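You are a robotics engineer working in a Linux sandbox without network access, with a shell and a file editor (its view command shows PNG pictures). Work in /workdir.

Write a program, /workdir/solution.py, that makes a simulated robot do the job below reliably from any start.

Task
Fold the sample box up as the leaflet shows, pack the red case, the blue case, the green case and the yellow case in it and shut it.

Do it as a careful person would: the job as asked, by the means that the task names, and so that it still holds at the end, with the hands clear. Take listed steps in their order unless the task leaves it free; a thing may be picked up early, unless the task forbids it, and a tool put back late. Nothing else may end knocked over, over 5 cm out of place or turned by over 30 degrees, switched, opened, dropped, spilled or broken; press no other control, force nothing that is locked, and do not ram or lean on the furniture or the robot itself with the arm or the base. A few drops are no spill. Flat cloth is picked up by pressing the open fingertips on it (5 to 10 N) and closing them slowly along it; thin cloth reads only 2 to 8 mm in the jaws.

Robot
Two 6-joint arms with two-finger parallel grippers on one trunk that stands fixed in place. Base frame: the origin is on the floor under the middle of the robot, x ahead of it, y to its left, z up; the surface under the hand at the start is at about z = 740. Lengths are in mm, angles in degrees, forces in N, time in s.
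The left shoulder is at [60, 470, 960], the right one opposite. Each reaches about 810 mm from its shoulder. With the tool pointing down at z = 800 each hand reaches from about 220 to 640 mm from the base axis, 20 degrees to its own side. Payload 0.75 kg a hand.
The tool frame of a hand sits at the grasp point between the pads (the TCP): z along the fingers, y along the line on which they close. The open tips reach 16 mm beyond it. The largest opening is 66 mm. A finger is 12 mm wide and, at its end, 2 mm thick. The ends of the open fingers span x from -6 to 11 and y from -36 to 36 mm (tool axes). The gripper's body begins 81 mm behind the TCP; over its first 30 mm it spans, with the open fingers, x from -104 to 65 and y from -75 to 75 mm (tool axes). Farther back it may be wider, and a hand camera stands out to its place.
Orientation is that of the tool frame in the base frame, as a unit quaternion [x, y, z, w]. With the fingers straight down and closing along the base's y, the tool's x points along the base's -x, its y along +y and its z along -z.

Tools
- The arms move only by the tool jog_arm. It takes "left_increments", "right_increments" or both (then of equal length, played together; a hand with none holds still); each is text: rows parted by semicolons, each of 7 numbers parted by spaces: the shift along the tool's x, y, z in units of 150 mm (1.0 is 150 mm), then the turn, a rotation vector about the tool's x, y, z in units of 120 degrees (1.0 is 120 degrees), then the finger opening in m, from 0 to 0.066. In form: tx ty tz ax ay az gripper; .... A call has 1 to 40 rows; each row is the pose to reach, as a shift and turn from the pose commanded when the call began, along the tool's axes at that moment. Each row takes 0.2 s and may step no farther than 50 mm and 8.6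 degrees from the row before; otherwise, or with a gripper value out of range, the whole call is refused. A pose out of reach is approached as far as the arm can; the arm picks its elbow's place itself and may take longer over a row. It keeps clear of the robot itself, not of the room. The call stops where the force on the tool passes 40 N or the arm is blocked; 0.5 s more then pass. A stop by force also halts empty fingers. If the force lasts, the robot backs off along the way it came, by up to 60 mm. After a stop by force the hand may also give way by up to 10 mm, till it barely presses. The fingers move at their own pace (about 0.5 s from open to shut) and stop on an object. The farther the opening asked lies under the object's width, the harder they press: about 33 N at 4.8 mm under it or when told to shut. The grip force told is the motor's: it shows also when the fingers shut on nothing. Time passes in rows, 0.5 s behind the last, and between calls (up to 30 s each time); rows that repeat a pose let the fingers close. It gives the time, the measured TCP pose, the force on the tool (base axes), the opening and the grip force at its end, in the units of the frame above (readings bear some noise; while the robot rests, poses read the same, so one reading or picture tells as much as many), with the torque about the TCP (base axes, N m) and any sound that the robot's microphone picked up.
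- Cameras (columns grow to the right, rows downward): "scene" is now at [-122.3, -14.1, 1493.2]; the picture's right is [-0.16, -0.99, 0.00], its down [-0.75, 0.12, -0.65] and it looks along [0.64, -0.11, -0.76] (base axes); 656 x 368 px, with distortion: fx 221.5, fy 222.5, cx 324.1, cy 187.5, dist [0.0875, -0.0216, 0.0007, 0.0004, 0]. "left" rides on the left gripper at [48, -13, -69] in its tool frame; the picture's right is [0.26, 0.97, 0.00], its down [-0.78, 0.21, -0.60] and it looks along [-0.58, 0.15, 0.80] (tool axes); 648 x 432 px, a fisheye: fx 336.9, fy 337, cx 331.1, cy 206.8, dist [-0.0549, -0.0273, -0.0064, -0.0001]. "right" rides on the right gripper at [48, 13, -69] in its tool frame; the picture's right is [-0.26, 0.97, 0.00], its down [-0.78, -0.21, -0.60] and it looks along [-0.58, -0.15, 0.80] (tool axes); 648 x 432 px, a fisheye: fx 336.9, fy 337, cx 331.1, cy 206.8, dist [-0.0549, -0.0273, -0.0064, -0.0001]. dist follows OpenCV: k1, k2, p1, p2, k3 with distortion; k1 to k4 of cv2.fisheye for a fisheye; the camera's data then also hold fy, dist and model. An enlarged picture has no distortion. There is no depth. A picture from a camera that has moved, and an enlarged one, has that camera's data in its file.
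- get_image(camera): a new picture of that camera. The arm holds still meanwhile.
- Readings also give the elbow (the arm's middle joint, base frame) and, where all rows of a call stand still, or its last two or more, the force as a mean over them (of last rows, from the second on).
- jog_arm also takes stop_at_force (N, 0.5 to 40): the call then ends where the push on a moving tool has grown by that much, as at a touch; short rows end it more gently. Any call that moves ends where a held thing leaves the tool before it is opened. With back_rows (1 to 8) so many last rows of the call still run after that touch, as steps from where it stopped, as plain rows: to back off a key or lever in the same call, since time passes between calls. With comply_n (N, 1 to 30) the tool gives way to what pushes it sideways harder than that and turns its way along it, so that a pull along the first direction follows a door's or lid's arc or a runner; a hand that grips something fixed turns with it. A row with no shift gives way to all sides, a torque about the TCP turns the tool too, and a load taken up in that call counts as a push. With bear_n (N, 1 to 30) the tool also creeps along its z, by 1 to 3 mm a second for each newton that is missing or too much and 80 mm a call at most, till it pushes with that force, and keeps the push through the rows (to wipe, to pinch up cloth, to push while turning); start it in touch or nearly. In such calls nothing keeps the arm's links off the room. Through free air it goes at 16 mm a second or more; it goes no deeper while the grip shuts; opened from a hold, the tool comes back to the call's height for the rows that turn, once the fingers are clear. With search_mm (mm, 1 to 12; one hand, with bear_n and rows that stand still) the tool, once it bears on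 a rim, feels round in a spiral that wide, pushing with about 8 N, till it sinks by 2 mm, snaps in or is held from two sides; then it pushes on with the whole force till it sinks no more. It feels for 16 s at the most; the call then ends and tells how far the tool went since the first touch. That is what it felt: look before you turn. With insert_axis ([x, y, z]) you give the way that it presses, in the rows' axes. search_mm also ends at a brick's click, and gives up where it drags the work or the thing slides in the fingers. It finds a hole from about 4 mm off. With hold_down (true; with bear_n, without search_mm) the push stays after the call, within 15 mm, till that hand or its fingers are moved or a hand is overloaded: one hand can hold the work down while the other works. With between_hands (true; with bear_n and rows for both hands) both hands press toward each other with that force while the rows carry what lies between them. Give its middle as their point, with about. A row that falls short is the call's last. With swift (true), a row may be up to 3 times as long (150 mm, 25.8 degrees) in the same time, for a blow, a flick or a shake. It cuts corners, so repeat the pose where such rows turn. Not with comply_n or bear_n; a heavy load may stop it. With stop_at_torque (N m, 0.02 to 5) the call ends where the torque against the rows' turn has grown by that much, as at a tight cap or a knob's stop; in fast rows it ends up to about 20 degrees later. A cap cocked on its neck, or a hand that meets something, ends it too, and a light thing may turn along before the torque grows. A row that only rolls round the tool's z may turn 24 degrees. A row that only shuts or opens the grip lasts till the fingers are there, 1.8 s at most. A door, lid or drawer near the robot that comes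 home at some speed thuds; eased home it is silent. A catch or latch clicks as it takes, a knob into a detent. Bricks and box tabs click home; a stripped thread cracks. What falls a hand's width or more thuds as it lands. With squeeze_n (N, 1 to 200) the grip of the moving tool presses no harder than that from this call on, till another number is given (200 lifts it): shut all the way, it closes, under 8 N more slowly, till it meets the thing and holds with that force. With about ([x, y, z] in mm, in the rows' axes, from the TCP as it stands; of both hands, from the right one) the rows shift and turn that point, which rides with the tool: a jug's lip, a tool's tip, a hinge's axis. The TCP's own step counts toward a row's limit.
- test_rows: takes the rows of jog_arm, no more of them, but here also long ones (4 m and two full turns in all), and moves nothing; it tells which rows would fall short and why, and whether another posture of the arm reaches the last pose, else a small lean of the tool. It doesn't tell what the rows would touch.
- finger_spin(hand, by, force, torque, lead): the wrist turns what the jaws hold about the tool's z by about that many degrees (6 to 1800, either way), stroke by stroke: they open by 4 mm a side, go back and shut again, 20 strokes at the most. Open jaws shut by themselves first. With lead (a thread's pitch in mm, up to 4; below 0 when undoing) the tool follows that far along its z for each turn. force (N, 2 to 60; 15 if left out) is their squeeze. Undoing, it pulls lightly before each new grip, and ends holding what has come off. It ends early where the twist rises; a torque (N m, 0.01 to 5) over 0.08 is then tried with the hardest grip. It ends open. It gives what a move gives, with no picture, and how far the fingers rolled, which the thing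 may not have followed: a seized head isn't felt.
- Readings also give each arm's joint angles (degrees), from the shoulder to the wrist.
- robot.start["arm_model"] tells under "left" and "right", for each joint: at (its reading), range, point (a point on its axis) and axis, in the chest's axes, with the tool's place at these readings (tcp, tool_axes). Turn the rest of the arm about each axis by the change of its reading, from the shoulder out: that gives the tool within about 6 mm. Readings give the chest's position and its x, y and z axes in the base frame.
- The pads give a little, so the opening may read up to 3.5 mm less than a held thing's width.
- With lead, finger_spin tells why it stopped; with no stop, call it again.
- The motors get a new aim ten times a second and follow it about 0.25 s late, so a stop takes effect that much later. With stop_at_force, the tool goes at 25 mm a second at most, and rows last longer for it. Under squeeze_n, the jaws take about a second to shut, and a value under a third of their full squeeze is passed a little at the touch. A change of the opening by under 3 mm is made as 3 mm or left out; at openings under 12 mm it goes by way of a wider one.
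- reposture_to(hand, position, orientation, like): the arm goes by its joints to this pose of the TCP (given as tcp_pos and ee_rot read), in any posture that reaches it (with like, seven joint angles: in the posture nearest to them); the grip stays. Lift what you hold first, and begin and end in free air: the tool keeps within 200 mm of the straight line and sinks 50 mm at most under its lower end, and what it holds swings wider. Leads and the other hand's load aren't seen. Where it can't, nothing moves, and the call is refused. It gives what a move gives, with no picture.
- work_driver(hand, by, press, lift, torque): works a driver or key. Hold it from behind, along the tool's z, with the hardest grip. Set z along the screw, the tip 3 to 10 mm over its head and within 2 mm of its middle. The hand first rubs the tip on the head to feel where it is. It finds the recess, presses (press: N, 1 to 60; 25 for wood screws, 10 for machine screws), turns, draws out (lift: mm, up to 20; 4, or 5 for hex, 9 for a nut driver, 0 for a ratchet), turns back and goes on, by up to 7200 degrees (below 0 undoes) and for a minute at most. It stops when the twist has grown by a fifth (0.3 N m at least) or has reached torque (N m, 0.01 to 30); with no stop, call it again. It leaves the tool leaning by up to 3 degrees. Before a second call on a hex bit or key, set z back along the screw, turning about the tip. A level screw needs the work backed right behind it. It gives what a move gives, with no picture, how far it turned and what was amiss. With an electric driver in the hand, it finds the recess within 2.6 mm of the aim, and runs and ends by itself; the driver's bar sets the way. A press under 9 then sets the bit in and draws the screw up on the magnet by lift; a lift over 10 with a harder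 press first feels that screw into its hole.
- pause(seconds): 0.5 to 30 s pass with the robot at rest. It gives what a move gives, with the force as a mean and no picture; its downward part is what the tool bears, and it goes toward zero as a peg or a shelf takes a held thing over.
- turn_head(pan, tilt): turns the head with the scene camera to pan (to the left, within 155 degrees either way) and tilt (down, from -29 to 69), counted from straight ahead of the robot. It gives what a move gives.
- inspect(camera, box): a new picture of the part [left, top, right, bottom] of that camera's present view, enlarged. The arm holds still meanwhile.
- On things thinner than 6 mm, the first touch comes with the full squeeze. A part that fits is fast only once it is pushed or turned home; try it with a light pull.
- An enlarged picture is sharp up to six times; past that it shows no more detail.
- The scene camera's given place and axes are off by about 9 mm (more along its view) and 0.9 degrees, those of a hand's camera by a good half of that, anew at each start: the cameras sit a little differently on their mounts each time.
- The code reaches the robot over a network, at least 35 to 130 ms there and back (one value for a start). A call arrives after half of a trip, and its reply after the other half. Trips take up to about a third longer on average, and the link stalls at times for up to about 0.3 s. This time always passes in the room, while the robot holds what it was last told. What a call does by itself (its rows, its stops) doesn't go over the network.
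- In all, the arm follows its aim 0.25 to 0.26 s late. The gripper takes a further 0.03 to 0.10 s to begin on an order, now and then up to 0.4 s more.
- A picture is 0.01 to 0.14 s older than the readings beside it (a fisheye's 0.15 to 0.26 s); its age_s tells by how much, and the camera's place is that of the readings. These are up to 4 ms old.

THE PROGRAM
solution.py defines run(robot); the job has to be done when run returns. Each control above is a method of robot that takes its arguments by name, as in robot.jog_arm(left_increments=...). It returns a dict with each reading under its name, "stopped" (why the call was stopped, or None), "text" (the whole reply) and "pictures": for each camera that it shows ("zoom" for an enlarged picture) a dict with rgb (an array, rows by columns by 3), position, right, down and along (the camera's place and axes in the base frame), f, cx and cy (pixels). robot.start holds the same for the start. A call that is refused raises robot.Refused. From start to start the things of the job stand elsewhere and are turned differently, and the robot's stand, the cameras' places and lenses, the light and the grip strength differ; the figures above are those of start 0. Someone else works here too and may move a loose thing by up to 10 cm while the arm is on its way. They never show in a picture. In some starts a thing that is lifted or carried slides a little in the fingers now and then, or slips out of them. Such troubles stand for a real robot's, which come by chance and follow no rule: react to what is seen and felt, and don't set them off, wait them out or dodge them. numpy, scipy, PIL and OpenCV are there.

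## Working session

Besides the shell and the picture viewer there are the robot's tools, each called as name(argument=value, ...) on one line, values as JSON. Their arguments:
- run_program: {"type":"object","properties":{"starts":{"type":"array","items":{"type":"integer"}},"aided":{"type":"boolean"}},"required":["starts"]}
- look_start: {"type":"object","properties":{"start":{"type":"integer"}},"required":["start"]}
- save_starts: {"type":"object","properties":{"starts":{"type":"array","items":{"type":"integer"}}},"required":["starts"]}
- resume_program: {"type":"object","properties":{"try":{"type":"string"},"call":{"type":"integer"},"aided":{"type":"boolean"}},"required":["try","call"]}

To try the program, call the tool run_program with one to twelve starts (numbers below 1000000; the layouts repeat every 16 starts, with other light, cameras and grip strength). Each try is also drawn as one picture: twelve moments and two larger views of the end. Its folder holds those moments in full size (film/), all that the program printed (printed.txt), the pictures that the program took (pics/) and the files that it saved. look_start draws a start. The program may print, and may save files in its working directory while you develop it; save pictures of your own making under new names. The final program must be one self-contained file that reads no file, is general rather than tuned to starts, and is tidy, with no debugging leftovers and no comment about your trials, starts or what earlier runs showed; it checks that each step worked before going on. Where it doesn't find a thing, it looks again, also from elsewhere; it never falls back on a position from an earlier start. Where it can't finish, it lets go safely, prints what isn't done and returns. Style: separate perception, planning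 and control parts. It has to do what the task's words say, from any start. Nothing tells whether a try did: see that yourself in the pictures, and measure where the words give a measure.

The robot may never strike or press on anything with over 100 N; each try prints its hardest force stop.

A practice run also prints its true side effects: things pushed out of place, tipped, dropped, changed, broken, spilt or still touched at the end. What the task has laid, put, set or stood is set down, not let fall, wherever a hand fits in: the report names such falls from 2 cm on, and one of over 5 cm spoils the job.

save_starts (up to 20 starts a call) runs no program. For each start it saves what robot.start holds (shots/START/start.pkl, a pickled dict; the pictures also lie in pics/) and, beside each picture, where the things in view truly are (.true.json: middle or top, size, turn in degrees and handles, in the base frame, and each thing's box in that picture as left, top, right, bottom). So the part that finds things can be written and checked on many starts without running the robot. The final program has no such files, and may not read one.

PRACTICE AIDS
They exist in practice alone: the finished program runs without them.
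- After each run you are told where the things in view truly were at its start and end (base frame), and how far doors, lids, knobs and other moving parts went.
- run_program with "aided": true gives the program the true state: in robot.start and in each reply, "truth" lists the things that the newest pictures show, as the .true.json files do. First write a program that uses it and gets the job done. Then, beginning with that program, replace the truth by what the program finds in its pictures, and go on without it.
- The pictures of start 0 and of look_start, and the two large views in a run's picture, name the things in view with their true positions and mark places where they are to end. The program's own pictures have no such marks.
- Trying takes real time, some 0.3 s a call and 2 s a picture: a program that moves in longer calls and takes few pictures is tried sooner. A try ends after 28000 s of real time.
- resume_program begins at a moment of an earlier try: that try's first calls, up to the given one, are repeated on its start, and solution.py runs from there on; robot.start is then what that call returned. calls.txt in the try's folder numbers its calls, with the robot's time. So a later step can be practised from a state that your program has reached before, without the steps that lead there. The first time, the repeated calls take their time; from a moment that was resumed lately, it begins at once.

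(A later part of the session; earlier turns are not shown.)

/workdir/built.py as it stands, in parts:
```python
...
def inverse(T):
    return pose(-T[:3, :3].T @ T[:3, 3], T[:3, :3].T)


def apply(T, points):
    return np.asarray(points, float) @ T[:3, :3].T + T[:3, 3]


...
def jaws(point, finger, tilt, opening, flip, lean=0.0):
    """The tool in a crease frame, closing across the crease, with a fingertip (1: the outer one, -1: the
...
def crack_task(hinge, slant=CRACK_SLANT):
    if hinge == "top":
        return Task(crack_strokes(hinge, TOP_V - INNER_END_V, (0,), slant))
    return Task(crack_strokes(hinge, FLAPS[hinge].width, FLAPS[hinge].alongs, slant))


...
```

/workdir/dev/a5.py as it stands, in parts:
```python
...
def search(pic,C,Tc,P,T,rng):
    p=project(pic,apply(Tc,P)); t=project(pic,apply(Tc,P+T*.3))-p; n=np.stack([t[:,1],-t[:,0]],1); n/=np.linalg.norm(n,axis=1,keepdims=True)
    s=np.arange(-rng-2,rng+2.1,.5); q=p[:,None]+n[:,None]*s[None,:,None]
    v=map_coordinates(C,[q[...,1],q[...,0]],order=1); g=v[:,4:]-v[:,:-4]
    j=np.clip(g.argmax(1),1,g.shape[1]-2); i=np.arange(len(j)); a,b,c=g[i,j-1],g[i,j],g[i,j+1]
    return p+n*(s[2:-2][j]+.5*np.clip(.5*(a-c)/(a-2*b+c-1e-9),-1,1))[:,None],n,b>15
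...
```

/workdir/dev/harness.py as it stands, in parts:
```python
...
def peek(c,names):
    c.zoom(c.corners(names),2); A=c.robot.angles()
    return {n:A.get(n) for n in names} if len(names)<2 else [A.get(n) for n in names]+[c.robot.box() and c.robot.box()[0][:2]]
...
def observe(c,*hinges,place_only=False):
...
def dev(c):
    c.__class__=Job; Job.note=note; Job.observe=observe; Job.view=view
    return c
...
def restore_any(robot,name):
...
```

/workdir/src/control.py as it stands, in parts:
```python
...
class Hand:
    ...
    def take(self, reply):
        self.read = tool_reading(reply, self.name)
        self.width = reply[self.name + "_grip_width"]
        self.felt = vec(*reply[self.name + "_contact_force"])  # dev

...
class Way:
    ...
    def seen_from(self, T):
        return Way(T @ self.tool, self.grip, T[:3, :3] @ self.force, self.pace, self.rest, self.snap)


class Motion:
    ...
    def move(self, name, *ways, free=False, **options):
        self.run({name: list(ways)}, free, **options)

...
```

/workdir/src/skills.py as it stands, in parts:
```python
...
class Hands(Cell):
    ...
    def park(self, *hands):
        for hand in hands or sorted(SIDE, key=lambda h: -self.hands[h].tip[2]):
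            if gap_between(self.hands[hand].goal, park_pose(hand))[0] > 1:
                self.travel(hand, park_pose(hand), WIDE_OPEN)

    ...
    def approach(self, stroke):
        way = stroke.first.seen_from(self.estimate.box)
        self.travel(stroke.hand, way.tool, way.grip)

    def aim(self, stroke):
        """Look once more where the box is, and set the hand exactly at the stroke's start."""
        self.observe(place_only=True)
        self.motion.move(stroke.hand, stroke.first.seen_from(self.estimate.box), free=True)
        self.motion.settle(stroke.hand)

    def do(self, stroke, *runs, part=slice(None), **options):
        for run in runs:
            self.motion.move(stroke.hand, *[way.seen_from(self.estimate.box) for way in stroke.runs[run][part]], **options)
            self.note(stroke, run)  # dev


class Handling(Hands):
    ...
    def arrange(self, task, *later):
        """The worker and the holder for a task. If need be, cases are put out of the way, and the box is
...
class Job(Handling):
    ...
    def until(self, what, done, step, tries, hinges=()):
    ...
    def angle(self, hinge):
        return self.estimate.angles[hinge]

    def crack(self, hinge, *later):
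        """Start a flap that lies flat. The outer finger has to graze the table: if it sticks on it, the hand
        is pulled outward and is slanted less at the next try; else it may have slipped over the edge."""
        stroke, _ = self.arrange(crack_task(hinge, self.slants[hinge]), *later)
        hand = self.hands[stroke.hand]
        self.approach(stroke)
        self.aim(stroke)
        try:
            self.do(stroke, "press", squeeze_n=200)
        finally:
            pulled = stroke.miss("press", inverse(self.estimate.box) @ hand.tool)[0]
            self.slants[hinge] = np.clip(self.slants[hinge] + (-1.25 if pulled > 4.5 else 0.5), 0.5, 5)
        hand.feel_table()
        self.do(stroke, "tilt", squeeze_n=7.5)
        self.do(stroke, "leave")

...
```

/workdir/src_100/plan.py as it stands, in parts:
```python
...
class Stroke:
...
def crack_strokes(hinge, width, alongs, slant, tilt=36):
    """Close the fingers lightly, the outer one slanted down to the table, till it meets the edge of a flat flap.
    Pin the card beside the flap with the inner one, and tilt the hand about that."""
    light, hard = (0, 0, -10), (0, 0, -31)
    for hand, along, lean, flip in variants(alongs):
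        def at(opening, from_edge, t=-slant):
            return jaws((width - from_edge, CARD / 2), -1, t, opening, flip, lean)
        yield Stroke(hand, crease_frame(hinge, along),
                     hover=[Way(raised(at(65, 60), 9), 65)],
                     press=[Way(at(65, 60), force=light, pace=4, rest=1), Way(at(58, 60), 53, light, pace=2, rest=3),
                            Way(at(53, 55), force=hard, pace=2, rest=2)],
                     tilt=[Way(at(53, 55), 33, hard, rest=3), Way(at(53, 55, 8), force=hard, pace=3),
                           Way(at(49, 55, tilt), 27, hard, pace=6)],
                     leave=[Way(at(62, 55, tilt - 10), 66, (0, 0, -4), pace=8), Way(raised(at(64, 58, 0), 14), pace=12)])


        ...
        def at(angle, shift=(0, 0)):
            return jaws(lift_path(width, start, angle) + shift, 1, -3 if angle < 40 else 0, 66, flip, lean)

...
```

```bash
cd /workdir; cut -c1-190 runs/101_start9/out.txt | grep -v "^aim\|^sync"
```

```text
wing-                              off  5.3 -2.3 -0.5 w 53.0 52.6(9) 52.3 t  -2.5/-0.7  -2.4/-0.6   6.3/-0.4 -> 12.9
wing- {'squeeze': 11} STOP
wing- squeeze=15                   off  4.6 -0.5 -0.5 w 52.6 49.1(13) 48.4 t  -2.7/-0.1  -2.8/-0.2   6.6/-0.1 -> 13.5
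wing- pace=1                       off  6.0 -1.4 -0.7 w 52.6 51.5(6) 48.8 t  -2.6/-0.5  -2.7/-0.4   6.3/-0.5 -> 11.0
wing- pace=8                       off  5.6 -2.2 -0.6 w 52.6 51.9(7) 51.1 t  -2.6/-0.5  -2.6/-0.4   6.3/-0.5 -> 13.5
wing- hard=22                      off  4.8 -2.0 -0.6 w 52.6 51.5(6) 39.4 t  -2.5/-0.4  -2.6/-0.4   6.1/-0.3 -> 0.4
wing- hard=22 squeeze=11           off  4.1 -2.6 -0.5 w 52.6 52.3(9) 51.5 t  -2.6/-0.5  -2.7/-0.5   6.1/-0.4 -> 13.0
wing- hard=15                      off  5.4 -0.3 -0.6 w 53.0 49.9(9) 49.5 t  -2.6/-0.4  -2.8/-0.3   6.2/-0.4 -> 11.9
wing- edge=48                      off  3.4 -1.7 -0.8 w 48.0 48.0(7) 47.6 t  -2.7/-0.3  -2.9/-0.3   6.0/-0.3 -> 10.9
wing- edge=48 squeeze=11           off  2.9 -1.9 -0.8 w 48.0 47.6(10) 47.2 t  -2.8/-0.3  -3.0/-0.5   6.0/-0.7 -> 11.8
wing- edge=43                      off  2.4 -1.6 -0.9 w 43.3 43.3(8) 42.9 t  -2.9/-0.1  -2.9/-0.1   6.0/-0.2 -> 10.9
wing- edge=43 hard=22              off  2.1 -2.3 -0.9 w 43.3 43.3(8) 42.9 t  -2.9/-0.1  -2.9/-0.1   6.1/-0.1 -> 11.0
wing- lean=4                       off  3.3 -1.7 -0.6 w 54.2 53.8(9) 53.4 t  -2.6/ 3.5  -2.5/ 3.7   6.1/ 3.7 -> 12.3
wing- lean=-4                      off  5.0  0.3 -0.6 w 53.4 50.7(6) 33.5 t  -2.9/-4.5  -2.7/-4.5   5.8/-3.6 -> 0.7
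wing-                              off  3.5 -2.3 -0.7 w 53.8 53.8(9) 53.0 t  -2.4/-0.5  -2.6/-0.3   6.5/-0.4 -> 13.9
wing+                              off  0.3  0.5 -2.1 w 54.2 54.2(6) 53.8 t  -2.9/-0.2  -2.9/-0.2   6.0/-0.2 -> 12.6
wing+ squeeze=11                   off  1.5  1.2 -1.9 w 53.8 53.8(10) 53.0 t  -2.8/-0.1  -3.0/-0.3   6.0/-0.1 -> 13.7
wing+ squeeze=15                   off  1.3  0.9 -2.1 w 54.6 54.6(12) 53.8 t  -2.9/-0.4  -2.9/-0.2   5.9/-0.2 -> 13.4
wing+ pace=1                       off  1.1  1.2 -2.0 w 53.8 53.4(9) 53.0 t  -3.0/-0.1  -3.1/-0.1   6.1/-0.1 -> 13.4
wing+ pace=8                       off  1.0  0.8 -2.0 w 54.2 53.8(8) 53.0 t  -3.0/-0.0  -3.0/-0.1   5.8/-0.0 -> 13.0
wing+ hard=22                      off  0.8  1.5 -1.9 w 53.4 52.6(7) 49.9 t  -3.1/-0.1  -3.1/-0.1   5.7/-0.1 -> 0.1
wing+ hard=22 squeeze=11           off  1.5  1.3 -1.8 w 54.6 54.6(9) 53.8 t  -2.9/ 0.1  -3.0/ 0.2   6.0/ 0.0 -> 12.9
wing+ hard=15                      off  0.7  2.3 -1.6 w 53.4 52.6(8) 41.0 t  -3.1/ 0.2  -3.1/ 0.2   5.5/ 0.6 -> 0.1
wing+ edge=48                      off  0.0  1.4 -2.0 w 47.6 47.6(5) 47.6 t  -3.3/-0.1  -3.3/-0.1   5.7/ 0.1 -> 10.3
wing+ edge=48 squeeze=11           off  0.9  1.2 -1.9 w 47.6 47.2(9) 46.8 t  -2.9/-0.3  -3.0/-0.3   6.1/-0.4 -> 12.3
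wing+ edge=43                      off  0.1  2.1 -1.9 w 42.1 42.1(4) 41.7 t  -3.0/ 0.1  -3.1/ 0.2   5.6/ 0.1 -> 11.1
wing+ edge=43 hard=22              off -0.3  1.0 -1.9 w 42.9 42.5(7) 42.5 t  -3.1/ 0.1  -3.1/ 0.1   5.7/-0.1 -> 12.0
wing+ lean=4                       off  0.0  0.1 -1.8 w 54.6 54.6(9) 53.8 t  -2.9/ 3.6  -3.0/ 3.5   6.1/ 3.8 -> 13.5
wing+ lean=-4                      off  1.0  0.5 -1.8 w 54.2 53.8(9) 53.4 t  -3.0/-4.2  -2.9/-4.2   5.7/-3.8 -> 12.8
wing+                              off  1.7  1.4 -1.8 w 55.8 55.8(8) 55.0 t  -2.7/-0.1  -2.7/-0.1   5.8/-0.2 -> 12.7
CHECKPOINT end call 909
```

```bash
cd /workdir; grep -H "CHECKPOINT yellow\|CHECKPOINT survey" runs/100*/out.txt; python3 - <<'E'
s=open('src/plan.py').read()
s=s.replace('''tilt=[Way(at(53, 55), 33, hard, rest=3), Way(at(53, 55, 8), force=hard, pace=3),
                           Way(at(49, 55, tilt), 27, hard, pace=6)],''','''tilt=[Way(at(53, 55), 30, hard, rest=4), Way(at(53, 55, 8), force=hard, pace=3),
                           Way(at(49, 55, tilt), force=hard, pace=6)],''')
open('src/plan.py','w').write(s)
s=open('src/skills.py').read()
s=s.replace('self.do(stroke, "tilt", squeeze_n=7.5)','self.do(stroke, "tilt", squeeze_n=11)')
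open('src/skills.py','w').write(s)
E
cat > dev/k1.py <<'E'
import sys; sys.path.insert(0,'/workdir/dev')
from harness import *
@guarded
def run(robot):
    c=dev(restore_any(robot,'yellow'))
    for hinge in ('wing-','wing+','flap'):
        print('==',hinge,'t')
        try: c.until('x',lambda:c.angle(hinge)>=11,lambda:c.crack(hinge),4,[hinge])
        except Failed: pass
E
cp dev/k1.py solution.py
cat > dev/crk.py <<'E'
import re,glob,sys
for f in sorted(glob.glob(f'runs/{sys.argv[1]}*/out.txt')):
    L=open(f).read().split('\n'); step=None
    for i,l in enumerate(L):
        if l.startswith('=='): step=l.split(' t')[0][3:]
        if 'STOP' in l or 'Error' in l: print(l[:100])
        if ' tilt tip' in l:
            p=L[i-1]; s=next(x for x in L[i:] if x.startswith('sync'))
            a=re.search(r'(?:%s):(-?\d+)/(-?\d+)'%re.escape(step if step!='front' else 'top'),s)
            def g(l):
                v=re.findall(r'\[([^\]]*)\]',l); return [[float(x) for x in t.split()] for t in v[:3]], float(re.search(r' w ([\d.]+)',l).group(1)), float(re.search(r' w [\d.]+ ([\d.]+)',l).group(1))
            (t0,o0,F0),w0,g0=g(p); (t1,o1,F1),w1,g1=g(l)
            print(f[9:-8],'%-6s'%step,l[3],'%3s'%(a.group(2) if a else '?'),'| off %4.1f %4.1f %4.1f F %2.0f w %.1f g %.0f'%(*o0,F0[2],w0,g0),'| off %4.1f F %2.0f w %.1f g %.0f'%(o1[0],F1[2],w1,g1))
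E
```

```text
runs/100_start11/out.txt:CHECKPOINT survey call 31
runs/100_start11/out.txt:CHECKPOINT yellow call 576
runs/100_start4/out.txt:CHECKPOINT survey call 31
runs/100_start4/out.txt:CHECKPOINT yellow call 569
runs/100_start5/out.txt:CHECKPOINT survey call 31
runs/100_start5/out.txt:CHECKPOINT yellow call 507
runs/100_start9/out.txt:CHECKPOINT survey call 31
runs/100_start9/out.txt:CHECKPOINT yellow call 600
```

resume_program(try="100_start9", call=600, aided=true)

```text
start 9: the program ran to its end; ended at 1319 s after 153 calls; force stops 0; side effects: none; picture: runs/102_start9/film.png
truly, at the start (base frame, mm): sample box middle [451.0, 26.0, 741.0], turned 5.0 degrees; red case middle [479.0, -271.0, 749.0], turned -61.0 degrees; sample box inside top [451.0, 28.0, 743.0], turned 5.0 degrees; blue case middle [523.0, -348.0, 749.0], turned -63.0 degrees; green case middle [418.0, 445.0, 749.0], turned 20.0 degrees; yellow case middle [337.0, 381.0, 749.0], turned -50.0 degrees; sample box left back ear middle [330.0, 116.0, 741.0], turned to 0.0 degrees (shut 90.0, open 0.0); sample box left lid wing middle [332.0, 214.0, 741.0], turned to 0.0 degrees (shut 90.0, open 0.0); sample box back wall middle [443.0, 125.0, 741.0], turned to -0.0 degrees (shut 90.0, open 0.0); sample box left front ear middle [345.0, -84.0, 741.0], turned to -0.0 degrees (shut 90.0, open 0.0); sample box left side middle [337.0, 17.0, 741.0], turned to 0.0 degrees (shut 90.0, open 0.0); sample box lid middle [436.0, 219.0, 741.0], turned to 0.0 degrees (shut 90.0, open 0.0); sample box lid flap middle [429.0, 308.0, 741.0], turned to 0.0 degrees (shut 90.0, open 0.0); sample box front wall middle [459.0, -73.0, 741.0], turned to -0.0 degrees (shut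 90.0, open 0.0); sample box wall top middle [461.0, -98.0, 741.0], turned to -0.0 degrees (shut 90.0, open 0.0); sample box inner wall middle [463.0, -124.0, 741.0], turned to 0.0 degrees (shut 90.0, open 0.0)
truly, at the end (base frame, mm): sample box middle [378.0, -32.0, 741.0], turned -1.0 degrees; red case middle [413.0, -56.0, 752.0], turned 0.0 degrees; sample box inside top [378.0, -31.0, 743.0], turned -1.0 degrees; blue case middle [338.0, -54.0, 752.0], turned 0.0 degrees; green case middle [414.0, -6.0, 752.0], turned 0.0 degrees; yellow case middle [338.0, -5.0, 752.0], turned -91.0 degrees; sample box lid flap middle [382.0, 249.0, 749.0], turned to 24.5 degrees (shut 90.0, open 0.0); sample box left lid wing middle [278.0, 165.0, 747.0], turned to 19.0 degrees (shut 90.0, open 0.0); sample box lid middle [381.0, 161.0, 742.0], turned to 0.0 degrees (shut 90.0, open 0.0); sample box wall top middle [377.0, -106.0, 787.0], turned to 88.7 degrees (shut 90.0, open 0.0); sample box left front ear middle [313.0, -105.0, 764.0], turned to 89.6 degrees (shut 90.0, open 0.0); sample box right lid wing middle [484.0, 162.0, 747.0], turned to 18.9 degrees (shut 90.0, open 0.0); sample box front wall middle [377.0, -109.0, 764.0], turned to 89.3 degrees (shut 90.0, open 0.0); sample box inner wall middle [377.0, -102.0, 765.0], turned to 90.4 degrees (shut 90.0, open 0.0); sample box back wall middle [379.0, 67.0, 741.0], turned to 0.0 degrees (shut 90.0, open 0.0); sample box left back ear middle [312.0, 41.0, 764.0], turned to 91.5 degrees (shut 90.0, open 0.0)
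truly, parts that move: sample box left back ear turns from 90 (shut) to 0 (open) degrees: 0 at the start, -21 to 156.4 on the way, 91.5 at the end; sample box left lid wing turns from 90 (shut) to 0 (open) degrees: 0 at the start, 0 to 52 on the way, 19 at the end; sample box back wall turns from 90 (shut) to 0 (open) degrees: -0 at the start, -0.4 to 0.2 on the way, 0 at the end; sample box left front ear turns from 90 (shut) to 0 (open) degrees: -0 at the start, -20.6 to 141.8 on the way, 89.6 at the end; sample box left side turns from 90 (shut) to 0 (open) degrees: 0 at the start, 0 to 145.4 on the way, 89.1 at the end; sample box lid turns from 90 (shut) to 0 (open) degrees: 0 at the start, -0.1 to 0.3 on the way, 0 at the end; sample box lid flap turns from 90 (shut) to 0 (open) degrees: 0 at the start, 0 to 56.4 on the way, 24.5 at the end; sample box front wall turns from 90 (shut) to 0 (open) degrees: -0 at the start, -0.2 to 90.5 on the way, 89.3 at the end
```

resume_program(try="100_start4", call=569, aided=true)

```text
start 4: the program ran to its end; ended at 1102 s after 105 calls; force stops 0; side effects: none; picture: runs/103_start4/film.png
truly, at the start (base frame, mm): sample box middle [324.0, -94.0, 741.0], turned 1.0 degrees; red case middle [441.0, -327.0, 749.0], turned -116.0 degrees; sample box inside top [324.0, -93.0, 743.0], turned 1.0 degrees; blue case middle [300.0, -313.0, 749.0], turned -54.0 degrees; green case middle [313.0, 262.0, 749.0], turned 141.0 degrees; yellow case middle [575.0, 270.0, 749.0], turned 176.0 degrees; sample box front wall middle [327.0, -194.0, 741.0], turned to -0.0 degrees (shut 90.0, open 0.0); sample box wall top middle [328.0, -219.0, 741.0], turned to -0.0 degrees (shut 90.0, open 0.0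); sample box inner wall middle [328.0, -245.0, 741.0], turned to 0.0 degrees (shut 90.0, open 0.0); sample box right front ear middle [441.0, -193.0, 741.0], turned to -0.0 degrees (shut 90.0, open 0.0); sample box lid middle [319.0, 99.0, 741.0], turned to 0.0 degrees (shut 90.0, open 0.0); sample box right side middle [438.0, -91.0, 741.0], turned to 0.0 degrees (shut 90.0, open 0.0); sample box lid flap middle [317.0, 188.0, 741.0], turned to 0.0 degrees (shut 90.0, open 0.0); sample box right lid wing middle [423.0, 104.0, 741.0], turned to 0.0 degrees (shut 90.0, open 0.0); sample box left front ear middle [213.0, -199.0, 741.0], turned to -0.0 degrees (shut 90.0, open 0.0); sample box back wall middle [322.0, 5.0, 741.0], turned to -0.0 degrees (shut 90.0, open 0.0)
truly, at the end (base frame, mm): sample box middle [372.0, -37.0, 741.0], turned 1.0 degrees; red case middle [407.0, -60.0, 752.0], turned -88.0 degrees; sample box inside top [372.0, -36.0, 743.0], turned 1.0 degrees; blue case middle [332.0, -61.0, 752.0], turned 1.0 degrees; green case middle [409.0, -1.0, 752.0], turned -179.0 degrees; yellow case middle [332.0, -5.0, 752.0], turned -179.0 degrees; sample box lid flap middle [369.0, 244.0, 749.0], turned to 22.7 degrees (shut 90.0, open 0.0); sample box left lid wing middle [267.0, 158.0, 748.0], turned to 24.1 degrees (shut 90.0, open 0.0); sample box lid middle [370.0, 156.0, 741.0], turned to -0.0 degrees (shut 90.0, open 0.0); sample box wall top middle [373.0, -111.0, 787.0], turned to 88.8 degrees (shut 90.0, open 0.0); sample box left front ear middle [310.0, -111.0, 764.0], turned to 89.6 degrees (shut 90.0, open 0.0); sample box front wall middle [373.0, -114.0, 764.0], turned to 89.3 degrees (shut 90.0, open 0.0); sample box right lid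 wing middle [473.0, 160.0, 748.0], turned to 21.4 degrees (shut 90.0, open 0.0); sample box inner wall middle [373.0, -107.0, 765.0], turned to 90.3 degrees (shut 90.0, open 0.0); sample box right front ear middle [435.0, -110.0, 763.0], turned to 89.6 degrees (shut 90.0, open 0.0); notebook middle [666.0, 540.0, 774.0], turned -95.0 degrees
truly, parts that move: sample box front wall turns from 90 (shut) to 0 (open) degrees: -0 at the start, -0.2 to 90.6 on the way, 89.3 at the end; sample box wall top turns from 90 (shut) to 0 (open) degrees: -0 at the start, -0 to 97.8 on the way, 88.8 at the end; sample box inner wall turns from 90 (shut) to 0 (open) degrees: 0 at the start, -0.4 to 110.5 on the way, 90.3 at the end; sample box right front ear turns from 90 (shut) to 0 (open) degrees: -0 at the start, -23.8 to 135.7 on the way, 89.6 at the end; sample box lid turns from 90 (shut) to 0 (open) degrees: 0 at the start, -0.4 to 0.2 on the way, -0 at the end; sample box right side turns from 90 (shut) to 0 (open) degrees: 0 at the start, 0 to 144.7 on the way, 91.6 at the end; sample box lid flap turns from 90 (shut) to 0 (open) degrees: 0 at the start, 0 to 52.7 on the way, 22.7 at the end; sample box right lid wing turns from 90 (shut) to 0 (open) degrees: 0 at the start, 0 to 49.5 on the way, 21.4 at the end
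```

```bash
cd /workdir; python3 dev/crk.py 102; python3 dev/crk.py 103
```

```text
start9 wing-  l   1 | off  3.5 -0.4 -0.6 F 31 w 53.8 g 3 | off -1.1 F 14 w 28.9 g 0
start9 wing-  l  19 | off  7.6 -2.2 -0.4 F 33 w 54.2 g 4 | off  7.0 F 24 w 42.5 g 8
start9 wing+  l   0 | off  0.2  1.2 -2.1 F 22 w 55.0 g 6 | off -8.3 F 22 w 30.0 g 0
start9 wing+  l   0 | off -0.0  1.5 -1.4 F 22 w 53.4 g 0 | off -7.5 F 17 w 28.9 g 0
start9 wing+  l   2 | off  2.1  0.7 -0.6 F 22 w 53.4 g 0 | off -6.4 F 14 w 28.9 g 0
start9 wing+  l  19 | off  3.7  0.1 -0.3 F 25 w 53.8 g 2 | off  2.5 F 19 w 36.7 g 7
start9 flap   l  24 | off  1.8  2.5 -0.7 F 26 w 54.6 g 5 | off  1.4 F 26 w 46.0 g 6
start4 wing-  l  24 | off  4.2 -2.4  0.5 F 35 w 54.2 g 3 | off  4.7 F 27 w 44.5 g 8
start4 wing+  l   3 | off  0.4  2.3 -1.7 F 21 w 54.9 g 7 | off -6.7 F 23 w 29.2 g 0
start4 wing+  l  21 | off  2.5  3.5 -0.9 F 23 w 52.0 g 0 | off  2.1 F 17 w 39.4 g 5
start4 flap   l  23 | off  4.5 -0.0 -0.1 F 29 w 52.9 g 1 | off  7.0 F 24 w 42.3 g 6
```

```bash
cd /workdir; cat > solution.py <<'E'
import sys; sys.path.insert(0,'/workdir/dev')
from harness import *
def probe(c,hinge,base,slant=3,squeeze=11,hard=31,e=55):
    width=FLAPS[hinge].width; hand=base.hand
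    R=(inverse(base.frame)@base.first.tool)[:3,:3]; f=int(np.sign(R[0,1]))
    hd=(0,0,-hard)
    def at(opening,from_edge,t=-slant): return jaws((width-from_edge,CARD/2),-1,t,opening,f,0)
    H=c.hands[hand]; B=c.estimate.box
    c.do(base,'press',squeeze_n=200)
    def go(way,**o):
        c.motion.move(hand,way.seen_from(B@base.frame),**o)
        T=inverse(B@base.frame)@H.tool; o=apply(T,TIP+(0,f*H.width/2,0)); i=apply(T,TIP-(0,f*H.width/2,0))
        print('   t %5.1f w %.1f g %4.1f outer %5.1f %4.1f inner %5.1f %4.1f F %3.0f a'%(np.degrees(np.arcsin(T[2,1]*f)),H.width,c.motion.reply[hand+'_grasp_force'],o[0],o[2],i[0],i[2],H.felt[2]),peek(c,[hinge])[hinge])
    go(Way(at(53,55),30,hd,rest=3),squeeze_n=squeeze)
    for t in (3,6,9,12,16,22,29,36):
        go(Way(at(np.interp(t,(8,36),(53,49)),55,t),force=hd,pace=3))
        if H.width<36: break
    c.do(base,'leave')
@guarded
def run(robot):
    c=dev(restore_any(robot,'yellow'))
    for hinge in ('wing+','wing-'):
        base,_=c.arrange(crack_task(hinge)); c.approach(base); c.aim(base)
        probe(c,hinge,base); c.park(); c.observe(hinge)
E
```

```text
(no output)
```

resume_program(try="100_start9", call=600, aided=true)

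```text
start 9: the program ran to its end; ended at 1185 s after 79 calls; force stops 0; side effects: none; picture: runs/104_start9/film.png
truly, at the start (base frame, mm): sample box middle [451.0, 26.0, 741.0], turned 5.0 degrees; red case middle [479.0, -271.0, 749.0], turned -61.0 degrees; sample box inside top [451.0, 28.0, 743.0], turned 5.0 degrees; blue case middle [523.0, -348.0, 749.0], turned -63.0 degrees; green case middle [418.0, 445.0, 749.0], turned 20.0 degrees; yellow case middle [337.0, 381.0, 749.0], turned -50.0 degrees; sample box left back ear middle [330.0, 116.0, 741.0], turned to 0.0 degrees (shut 90.0, open 0.0); sample box left lid wing middle [332.0, 214.0, 741.0], turned to 0.0 degrees (shut 90.0, open 0.0); sample box back wall middle [443.0, 125.0, 741.0], turned to -0.0 degrees (shut 90.0, open 0.0); sample box left front ear middle [345.0, -84.0, 741.0], turned to -0.0 degrees (shut 90.0, open 0.0); sample box left side middle [337.0, 17.0, 741.0], turned to 0.0 degrees (shut 90.0, open 0.0); sample box lid middle [436.0, 219.0, 741.0], turned to 0.0 degrees (shut 90.0, open 0.0); sample box lid flap middle [429.0, 308.0, 741.0], turned to 0.0 degrees (shut 90.0, open 0.0); sample box front wall middle [459.0, -73.0, 741.0], turned to -0.0 degrees (shut 90.0, open 0.0); sample box wall top middle [461.0, -98.0, 741.0], turned to -0.0 degrees (shut 90.0, open 0.0); sample box inner wall middle [463.0, -124.0, 741.0], turned to 0.0 degrees (shut 90.0, open 0.0)
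truly, at the end (base frame, mm): sample box middle [377.0, -25.0, 741.0], turned -1.0 degrees; red case middle [415.0, -49.0, 752.0], turned 1.0 degrees; sample box inside top [377.0, -23.0, 743.0], turned -1.0 degrees; blue case middle [338.0, -45.0, 752.0], turned 0.0 degrees; green case middle [415.0, 2.0, 752.0], turned -1.0 degrees; yellow case middle [338.0, 4.0, 752.0], turned -92.0 degrees; sample box lid flap middle [383.0, 258.0, 742.0], turned to 0.4 degrees (shut 90.0, open 0.0); sample box left lid wing middle [277.0, 173.0, 742.0], turned to 0.7 degrees (shut 90.0, open 0.0); sample box lid middle [381.0, 168.0, 742.0], turned to -0.0 degrees (shut 90.0, open 0.0); sample box wall top middle [376.0, -99.0, 787.0], turned to 88.7 degrees (shut 90.0, open 0.0); sample box right lid wing middle [486.0, 169.0, 742.0], turned to 0.5 degrees (shut 90.0, open 0.0); sample box front wall middle [376.0, -102.0, 764.0], turned to 89.4 degrees (shut 90.0, open 0.0); sample box inner wall middle [376.0, -95.0, 765.0], turned to 90.4 degrees (shut 90.0, open 0.0); sample box back wall middle [379.0, 74.0, 742.0], turned to 0.0 degrees (shut 90.0, open 0.0); sample box left back ear middle [313.0, 49.0, 764.0], turned to 91.6 degrees (shut 90.0, open 0.0)
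truly, parts that move: sample box left back ear turns from 90 (shut) to 0 (open) degrees: 0 at the start, 0 to 91.7 on the way, 91.6 at the end; sample box left lid wing turns from 90 (shut) to 0 (open) degrees: 0 at the start, 0 to 13.3 on the way, 0.7 at the end; sample box back wall turns from 90 (shut) to 0 (open) degrees: -0 at the start, -0.1 to -0 on the way, 0 at the end; sample box left front ear turns from 90 (shut) to 0 (open) degrees: -0 at the start, -0 to 89.6 on the way, 89.6 at the end; sample box left side turns from 90 (shut) to 0 (open) degrees: 0 at the start, 0 to 89.2 on the way, 89.1 at the end; sample box lid turns from 90 (shut) to 0 (open) degrees: 0 at the start, 0 to 0.1 on the way, -0 at the end; sample box lid flap turns from 90 (shut) to 0 (open) degrees: 0 at the start, 0 to 0.4 on the way, 0.4 at the end; sample box front wall turns from 90 (shut) to 0 (open) degrees: -0 at the start, -0 to 89.4 on the way, 89.4 at the end
```

```bash
cd /workdir; cut -c1-150 runs/104*/out.txt | grep -v "leave\|CHECK"
```

```text
restored [(np.float64(3.6000000000001364), '100_start9/cp_yellow.pkl'), (np.float64(126.4800000000002), '089_start1/cp_yellow.pkl')]
   l press tip [ 9.8  0.5 -1.7] off [ 0.8  0.5 -1.7] F [ 5.1 -3.6 19.5] w 54.6 6.8  
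   t  -3.0 w 54.6 g  9.7 outer  37.0 -3.1 inner -17.5 -0.2 F  21 a -0.0
   t   3.0 w 54.2 g  9.6 outer  36.5  2.9 inner -17.6  0.1 F  18 a 9.0
   t   5.9 w 53.8 g  8.2 outer  35.9  5.6 inner -17.6  0.1 F  18 a 13.4
   t   7.8 w 32.0 g  0.8 outer  14.6  4.5 inner -17.1  0.1 F  23 a 0.2
sync 625 [347. -20.  -0.] err [-1.2 -0.1  0.4]  wing+:-1/0
   r press tip [ -0.3 -31.9   2.2] off [-0.3 -1.9 -0.6] F [-1.7 -2.4 12.8] w 0.0 25.7  
   l press tip [ -1.5 191.9   2.2] off [-1.5  1.9 -0.6] F [-3.   2.1 11.1] w 0.0 25.9  
   slid to [378.2 -15.8  -0.7] for [380. -20.] -0.15 2 hands
sync 651 [370. -19.  -1.] err [-1.8 -0.2  0.8]  
   l press tip [13.3 -1.3 -0.4] off [ 4.4 -1.3 -0.4] F [ 2.4 -2.7 30.9] w 52.6 0.0  
   t  -2.6 w 52.3 g  9.5 outer  39.6 -1.6 inner -12.6  0.7 F  32 a 0.4
   t   3.5 w 51.9 g  9.0 outer  39.0  3.9 inner -12.8  0.8 F  22 a 9.1
   t   6.5 w 51.5 g  9.5 outer  38.6  6.5 inner -12.6  0.6 F  27 a 13.3
   t   8.9 w 44.5 g  0.2 outer  31.6  7.6 inner -12.4  0.7 F  21 a 0.4
   t  11.3 w 30.4 g  0.7 outer  17.7  7.1 inner -12.1  1.1 F  15 a 0.5
sync 679 [376. -19.  -1.] err [1.6 1.4 0.4]  wing-:1/1 top:101/89
```

```bash
cd /workdir; sed -i 's/self.do(stroke, "tilt", squeeze_n=11)/self.do(stroke, "tilt", squeeze_n=17)/' src/skills.py; cp dev/k1.py solution.py
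```

```text
(no output)
```

resume_program(try="100_start9", call=600, aided=true)

```text
start 9: the program ran to its end; ended at 1259 s after 125 calls; force stops 0; side effects: none; picture: runs/105_start9/film.png
truly, at the start (base frame, mm): sample box middle [451.0, 26.0, 741.0], turned 5.0 degrees; red case middle [479.0, -271.0, 749.0], turned -61.0 degrees; sample box inside top [451.0, 28.0, 743.0], turned 5.0 degrees; blue case middle [523.0, -348.0, 749.0], turned -63.0 degrees; green case middle [418.0, 445.0, 749.0], turned 20.0 degrees; yellow case middle [337.0, 381.0, 749.0], turned -50.0 degrees; sample box left back ear middle [330.0, 116.0, 741.0], turned to 0.0 degrees (shut 90.0, open 0.0); sample box left lid wing middle [332.0, 214.0, 741.0], turned to 0.0 degrees (shut 90.0, open 0.0); sample box back wall middle [443.0, 125.0, 741.0], turned to -0.0 degrees (shut 90.0, open 0.0); sample box left front ear middle [345.0, -84.0, 741.0], turned to -0.0 degrees (shut 90.0, open 0.0); sample box left side middle [337.0, 17.0, 741.0], turned to 0.0 degrees (shut 90.0, open 0.0); sample box lid middle [436.0, 219.0, 741.0], turned to 0.0 degrees (shut 90.0, open 0.0); sample box lid flap middle [429.0, 308.0, 741.0], turned to 0.0 degrees (shut 90.0, open 0.0); sample box front wall middle [459.0, -73.0, 741.0], turned to -0.0 degrees (shut 90.0, open 0.0); sample box wall top middle [461.0, -98.0, 741.0], turned to -0.0 degrees (shut 90.0, open 0.0); sample box inner wall middle [463.0, -124.0, 741.0], turned to 0.0 degrees (shut 90.0, open 0.0)
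truly, at the end (base frame, mm): sample box middle [376.0, -42.0, 741.0], turned 2.0 degrees; red case middle [412.0, -63.0, 752.0], turned 3.0 degrees; sample box inside top [375.0, -40.0, 743.0], turned 2.0 degrees; blue case middle [337.0, -64.0, 752.0], turned 3.0 degrees; green case middle [412.0, -12.0, 752.0], turned 2.0 degrees; yellow case middle [336.0, -15.0, 752.0], turned -89.0 degrees; sample box lid flap middle [365.0, 240.0, 747.0], turned to 16.1 degrees (shut 90.0, open 0.0); sample box left lid wing middle [265.0, 150.0, 747.0], turned to 19.0 degrees (shut 90.0, open 0.0); sample box lid middle [368.0, 151.0, 741.0], turned to -0.0 degrees (shut 90.0, open 0.0); sample box wall top middle [378.0, -115.0, 787.0], turned to 88.7 degrees (shut 90.0, open 0.0); sample box front wall middle [378.0, -118.0, 764.0], turned to 89.3 degrees (shut 90.0, open 0.0); sample box right lid wing middle [471.0, 158.0, 746.0], turned to 16.4 degrees (shut 90.0, open 0.0); sample box inner wall middle [378.0, -111.0, 765.0], turned to 90.4 degrees (shut 90.0, open 0.0)
truly, parts that move: sample box left back ear turns from 90 (shut) to 0 (open) degrees: 0 at the start, 0 to 91.7 on the way, 91.4 at the end; sample box left lid wing turns from 90 (shut) to 0 (open) degrees: 0 at the start, 0 to 46.5 on the way, 19 at the end; sample box back wall turns from 90 (shut) to 0 (open) degrees: -0 at the start, -0.1 to -0 on the way, 0 at the end; sample box left front ear turns from 90 (shut) to 0 (open) degrees: -0 at the start, -0 to 89.6 on the way, 89.6 at the end; sample box left side turns from 90 (shut) to 0 (open) degrees: 0 at the start, 0 to 89.2 on the way, 89.1 at the end; sample box lid turns from 90 (shut) to 0 (open) degrees: 0 at the start, 0 to 0.1 on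 the way, -0 at the end; sample box lid flap turns from 90 (shut) to 0 (open) degrees: 0 at the start, 0 to 41.9 on the way, 16.1 at the end; sample box front wall turns from 90 (shut) to 0 (open) degrees: -0 at the start, -0 to 89.4 on the way, 89.3 at the end
```

```bash
cd /workdir; python3 dev/crk.py 105
```

```text
start9 wing-  l  19 | off  4.3 -0.9 -0.6 F 34 w 53.4 g 2 | off 10.9 F 26 w 38.2 g 8
start9 wing+  l   3 | off  0.4  1.7 -1.8 F 22 w 55.0 g 5 | off -6.6 F 25 w 30.0 g 0
start9 wing+  l   5 | off  1.1  0.8 -1.2 F 21 w 53.4 g 0 | off -2.3 F 21 w 27.7 g 0
start9 wing+  l  16 | off  2.8  0.6 -0.6 F 20 w 53.0 g 1 | off  1.0 F 21 w 33.9 g 9
start9 flap   l  16 | off  2.0  0.2 -0.6 F 25 w 52.3 g 0 | off 11.1 F 23 w 33.9 g 8
```

```bash
cd /workdir; python3 - <<'E'
s=open('src/skills.py').read()
s=s.replace('''self.do(stroke, "tilt", squeeze_n=17)''','''self.do(stroke, "tilt", harder=np.clip(31 - hand.felt[2], 0, 12), squeeze_n=13)''')
s=s.replace('''    def do(self, stroke, *runs, part=slice(None), **options):
        for run in runs:
            self.motion.move(stroke.hand, *[way.seen_from(self.estimate.box) for way in stroke.runs[run][part]], **options)
''','''    def do(self, stroke, *runs, harder=0.0, **options):
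        """Play runs of a stroke, pressing down by so many newtons harder than planned."""
        for run in runs:
            ways = [way.seen_from(self.estimate.box) for way in stroke.runs[run]]
            for way in ways:
                way.force -= harder * UP
            self.motion.move(stroke.hand, *ways, **options)
''')
open('src/skills.py','w').write(s)
s=open('src/control.py').read()
s=s.replace('''"_contact_force"])  # dev''','''"_contact_force"])''')
open('src/control.py','w').write(s)
E
cp dev/k1.py solution.py
```

```text
(no output)
```

resume_program(try="100_start9", call=600, aided=true)

```text
start 9: the program ran to its end; ended at 1291 s after 143 calls; force stops 1, the hardest at 41 N; side effects: none; picture: runs/106_start9/film.png
truly, at the start (base frame, mm): sample box middle [451.0, 26.0, 741.0], turned 5.0 degrees; red case middle [479.0, -271.0, 749.0], turned -61.0 degrees; sample box inside top [451.0, 28.0, 743.0], turned 5.0 degrees; blue case middle [523.0, -348.0, 749.0], turned -63.0 degrees; green case middle [418.0, 445.0, 749.0], turned 20.0 degrees; yellow case middle [337.0, 381.0, 749.0], turned -50.0 degrees; sample box left back ear middle [330.0, 116.0, 741.0], turned to 0.0 degrees (shut 90.0, open 0.0); sample box left lid wing middle [332.0, 214.0, 741.0], turned to 0.0 degrees (shut 90.0, open 0.0); sample box back wall middle [443.0, 125.0, 741.0], turned to -0.0 degrees (shut 90.0, open 0.0); sample box left front ear middle [345.0, -84.0, 741.0], turned to -0.0 degrees (shut 90.0, open 0.0); sample box left side middle [337.0, 17.0, 741.0], turned to 0.0 degrees (shut 90.0, open 0.0); sample box lid middle [436.0, 219.0, 741.0], turned to 0.0 degrees (shut 90.0, open 0.0); sample box lid flap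 middle [429.0, 308.0, 741.0], turned to 0.0 degrees (shut 90.0, open 0.0); sample box front wall middle [459.0, -73.0, 741.0], turned to -0.0 degrees (shut 90.0, open 0.0); sample box wall top middle [461.0, -98.0, 741.0], turned to -0.0 degrees (shut 90.0, open 0.0); sample box inner wall middle [463.0, -124.0, 741.0], turned to 0.0 degrees (shut 90.0, open 0.0)
truly, at the end (base frame, mm): sample box middle [379.0, -35.0, 741.0], turned -1.0 degrees; red case middle [414.0, -59.0, 752.0], turned 0.0 degrees; sample box inside top [379.0, -33.0, 743.0], turned -1.0 degrees; blue case middle [338.0, -55.0, 752.0], turned -1.0 degrees; green case middle [416.0, -9.0, 752.0], turned -1.0 degrees; yellow case middle [338.0, -7.0, 752.0], turned -91.0 degrees; sample box lid flap middle [383.0, 247.0, 748.0], turned to 21.7 degrees (shut 90.0, open 0.0); sample box left lid wing middle [278.0, 163.0, 742.0], turned to 0.9 degrees (shut 90.0, open 0.0); sample box lid middle [382.0, 158.0, 742.0], turned to -0.0 degrees (shut 90.0, open 0.0); sample box wall top middle [377.0, -108.0, 787.0], turned to 88.7 degrees (shut 90.0, open 0.0); sample box front wall middle [377.0, -112.0, 764.0], turned to 89.4 degrees (shut 90.0, open 0.0); sample box inner wall middle [377.0, -105.0, 765.0], turned to 90.4 degrees (shut 90.0, open 0.0); sample box right lid wing middle [485.0, 159.0, 745.0], turned to 13.5 degrees (shut 90.0, open 0.0); sample box back wall middle [380.0, 64.0, 741.0], turned to 0.0 degrees (shut 90.0, open 0.0); sample box left back ear middle [313.0, 39.0, 764.0], turned to 91.5 degrees (shut 90.0, open 0.0)
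truly, parts that move: sample box left back ear turns from 90 (shut) to 0 (open) degrees: 0 at the start, 0 to 91.7 on the way, 91.5 at the end; sample box left lid wing turns from 90 (shut) to 0 (open) degrees: 0 at the start, 0 to 0.9 on the way, 0.9 at the end; sample box back wall turns from 90 (shut) to 0 (open) degrees: -0 at the start, -0.2 to -0 on the way, 0 at the end; sample box left front ear turns from 90 (shut) to 0 (open) degrees: -0 at the start, -0 to 89.6 on the way, 89.6 at the end; sample box left side turns from 90 (shut) to 0 (open) degrees: 0 at the start, 0 to 89.2 on the way, 89.1 at the end; sample box lid turns from 90 (shut) to 0 (open) degrees: 0 at the start, 0 to 0.1 on the way, -0 at the end; sample box lid flap turns from 90 (shut) to 0 (open) degrees: 0 at the start, 0 to 49.5 on the way, 21.7 at the end; sample box front wall turns from 90 (shut) to 0 (open) degrees: -0 at the start, -0 to 89.4 on the way, 89.4 at the end
```

resume_program(try="100_start4", call=569, aided=true)

```text
start 4: the program ran to its end; ended at 1079 s after 88 calls; force stops 0; side effects: none; picture: runs/107_start4/film.png
truly, at the start (base frame, mm): sample box middle [324.0, -94.0, 741.0], turned 1.0 degrees; red case middle [441.0, -327.0, 749.0], turned -116.0 degrees; sample box inside top [324.0, -93.0, 743.0], turned 1.0 degrees; blue case middle [300.0, -313.0, 749.0], turned -54.0 degrees; green case middle [313.0, 262.0, 749.0], turned 141.0 degrees; yellow case middle [575.0, 270.0, 749.0], turned 176.0 degrees; sample box front wall middle [327.0, -194.0, 741.0], turned to -0.0 degrees (shut 90.0, open 0.0); sample box wall top middle [328.0, -219.0, 741.0], turned to -0.0 degrees (shut 90.0, open 0.0); sample box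 inner wall middle [328.0, -245.0, 741.0], turned to 0.0 degrees (shut 90.0, open 0.0); sample box right front ear middle [441.0, -193.0, 741.0], turned to -0.0 degrees (shut 90.0, open 0.0); sample box lid middle [319.0, 99.0, 741.0], turned to 0.0 degrees (shut 90.0, open 0.0); sample box right side middle [438.0, -91.0, 741.0], turned to 0.0 degrees (shut 90.0, open 0.0); sample box lid flap middle [317.0, 188.0, 741.0], turned to 0.0 degrees (shut 90.0, open 0.0); sample box right lid wing middle [423.0, 104.0, 741.0], turned to 0.0 degrees (shut 90.0, open 0.0); sample box left front ear middle [213.0, -199.0, 741.0], turned to -0.0 degrees (shut 90.0, open 0.0); sample box back wall middle [322.0, 5.0, 741.0], turned to -0.0 degrees (shut 90.0, open 0.0)
truly, at the end (base frame, mm): sample box middle [372.0, -32.0, 741.0], turned 2.0 degrees; red case middle [408.0, -56.0, 752.0], turned -87.0 degrees; sample box inside top [372.0, -30.0, 743.0], turned 2.0 degrees; blue case middle [333.0, -58.0, 752.0], turned 3.0 degrees; green case middle [409.0, 2.0, 752.0], turned -177.0 degrees; yellow case middle [332.0, -4.0, 752.0], turned -177.0 degrees; sample box lid flap middle [361.0, 249.0, 748.0], turned to 21.8 degrees (shut 90.0, open 0.0); sample box left lid wing middle [262.0, 160.0, 748.0], turned to 23.1 degrees (shut 90.0, open 0.0); sample box lid middle [364.0, 161.0, 741.0], turned to -0.0 degrees (shut 90.0, open 0.0); sample box wall top middle [374.0, -106.0, 787.0], turned to 88.8 degrees (shut 90.0, open 0.0); sample box right lid wing middle [467.0, 168.0, 748.0], turned to 24.0 degrees (shut 90.0, open 0.0); sample box front wall middle [374.0, -109.0, 764.0], turned to 89.3 degrees (shut 90.0, open 0.0); sample box inner wall middle [374.0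, -102.0, 765.0], turned to 90.3 degrees (shut 90.0, open 0.0); sample box back wall middle [368.0, 67.0, 741.0], turned to 0.0 degrees (shut 90.0, open 0.0); notebook middle [666.0, 540.0, 774.0], turned -95.0 degrees
truly, parts that move: sample box front wall turns from 90 (shut) to 0 (open) degrees: -0 at the start, -0 to 89.4 on the way, 89.3 at the end; sample box wall top turns from 90 (shut) to 0 (open) degrees: -0 at the start, -0 to 88.8 on the way, 88.8 at the end; sample box inner wall turns from 90 (shut) to 0 (open) degrees: 0 at the start, 0 to 90.3 on the way, 90.3 at the end; sample box right front ear turns from 90 (shut) to 0 (open) degrees: -0 at the start, -0 to 89.6 on the way, 89.6 at the end; sample box lid turns from 90 (shut) to 0 (open) degrees: 0 at the start, 0 to 0.3 on the way, -0 at the end; sample box right side turns from 90 (shut) to 0 (open) degrees: 0 at the start, 0 to 91.7 on the way, 91.6 at the end; sample box lid flap turns from 90 (shut) to 0 (open) degrees: 0 at the start, 0 to 51 on the way, 21.8 at the end; sample box right lid wing turns from 90 (shut) to 0 (open) degrees: 0 at the start, 0 to 42.9 on the way, 24 at the end
```

```bash
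cd /workdir; python3 dev/crk.py 106; python3 dev/crk.py 107
```

```text
start9 wing-  l   1 | off  4.1 -0.8 -0.6 F 29 w 53.0 g 0 | off -2.1 F 18 w 29.2 g 0
   STOP stopped in row 1 (left hand): the force on the tool passed its limit at 41 N (the readings a
start9 wing-  l   0 | off  1.8 -0.8 -1.2 F 26 w 55.4 g 8 | off -4.9 F 22 w 31.2 g 0
start9 wing-  l   1 | off  3.8 -1.7 -0.6 F 30 w 55.4 g 8 | off -3.3 F 18 w 31.2 g 0
start9 wing+  l  14 | off  0.6  1.4 -1.9 F 23 w 53.8 g 1 | off -7.3 F 30 w 28.1 g 0
start9 flap   l  22 | off  3.0  1.4 -1.0 F 26 w 53.4 g 1 | off  7.2 F 26 w 40.2 g 8
start4 wing-  l  23 | off  3.7 -3.1  0.4 F 34 w 53.6 g 2 | off  5.4 F 29 w 43.9 g 10
start4 wing+  l  24 | off -0.8  1.2 -1.4 F 23 w 54.9 g 6 | off -0.4 F 28 w 36.0 g 4
start4 flap   l  22 | off  3.2  1.3 -0.3 F 32 w 53.7 g 3 | off  7.2 F 27 w 41.0 g 8
```

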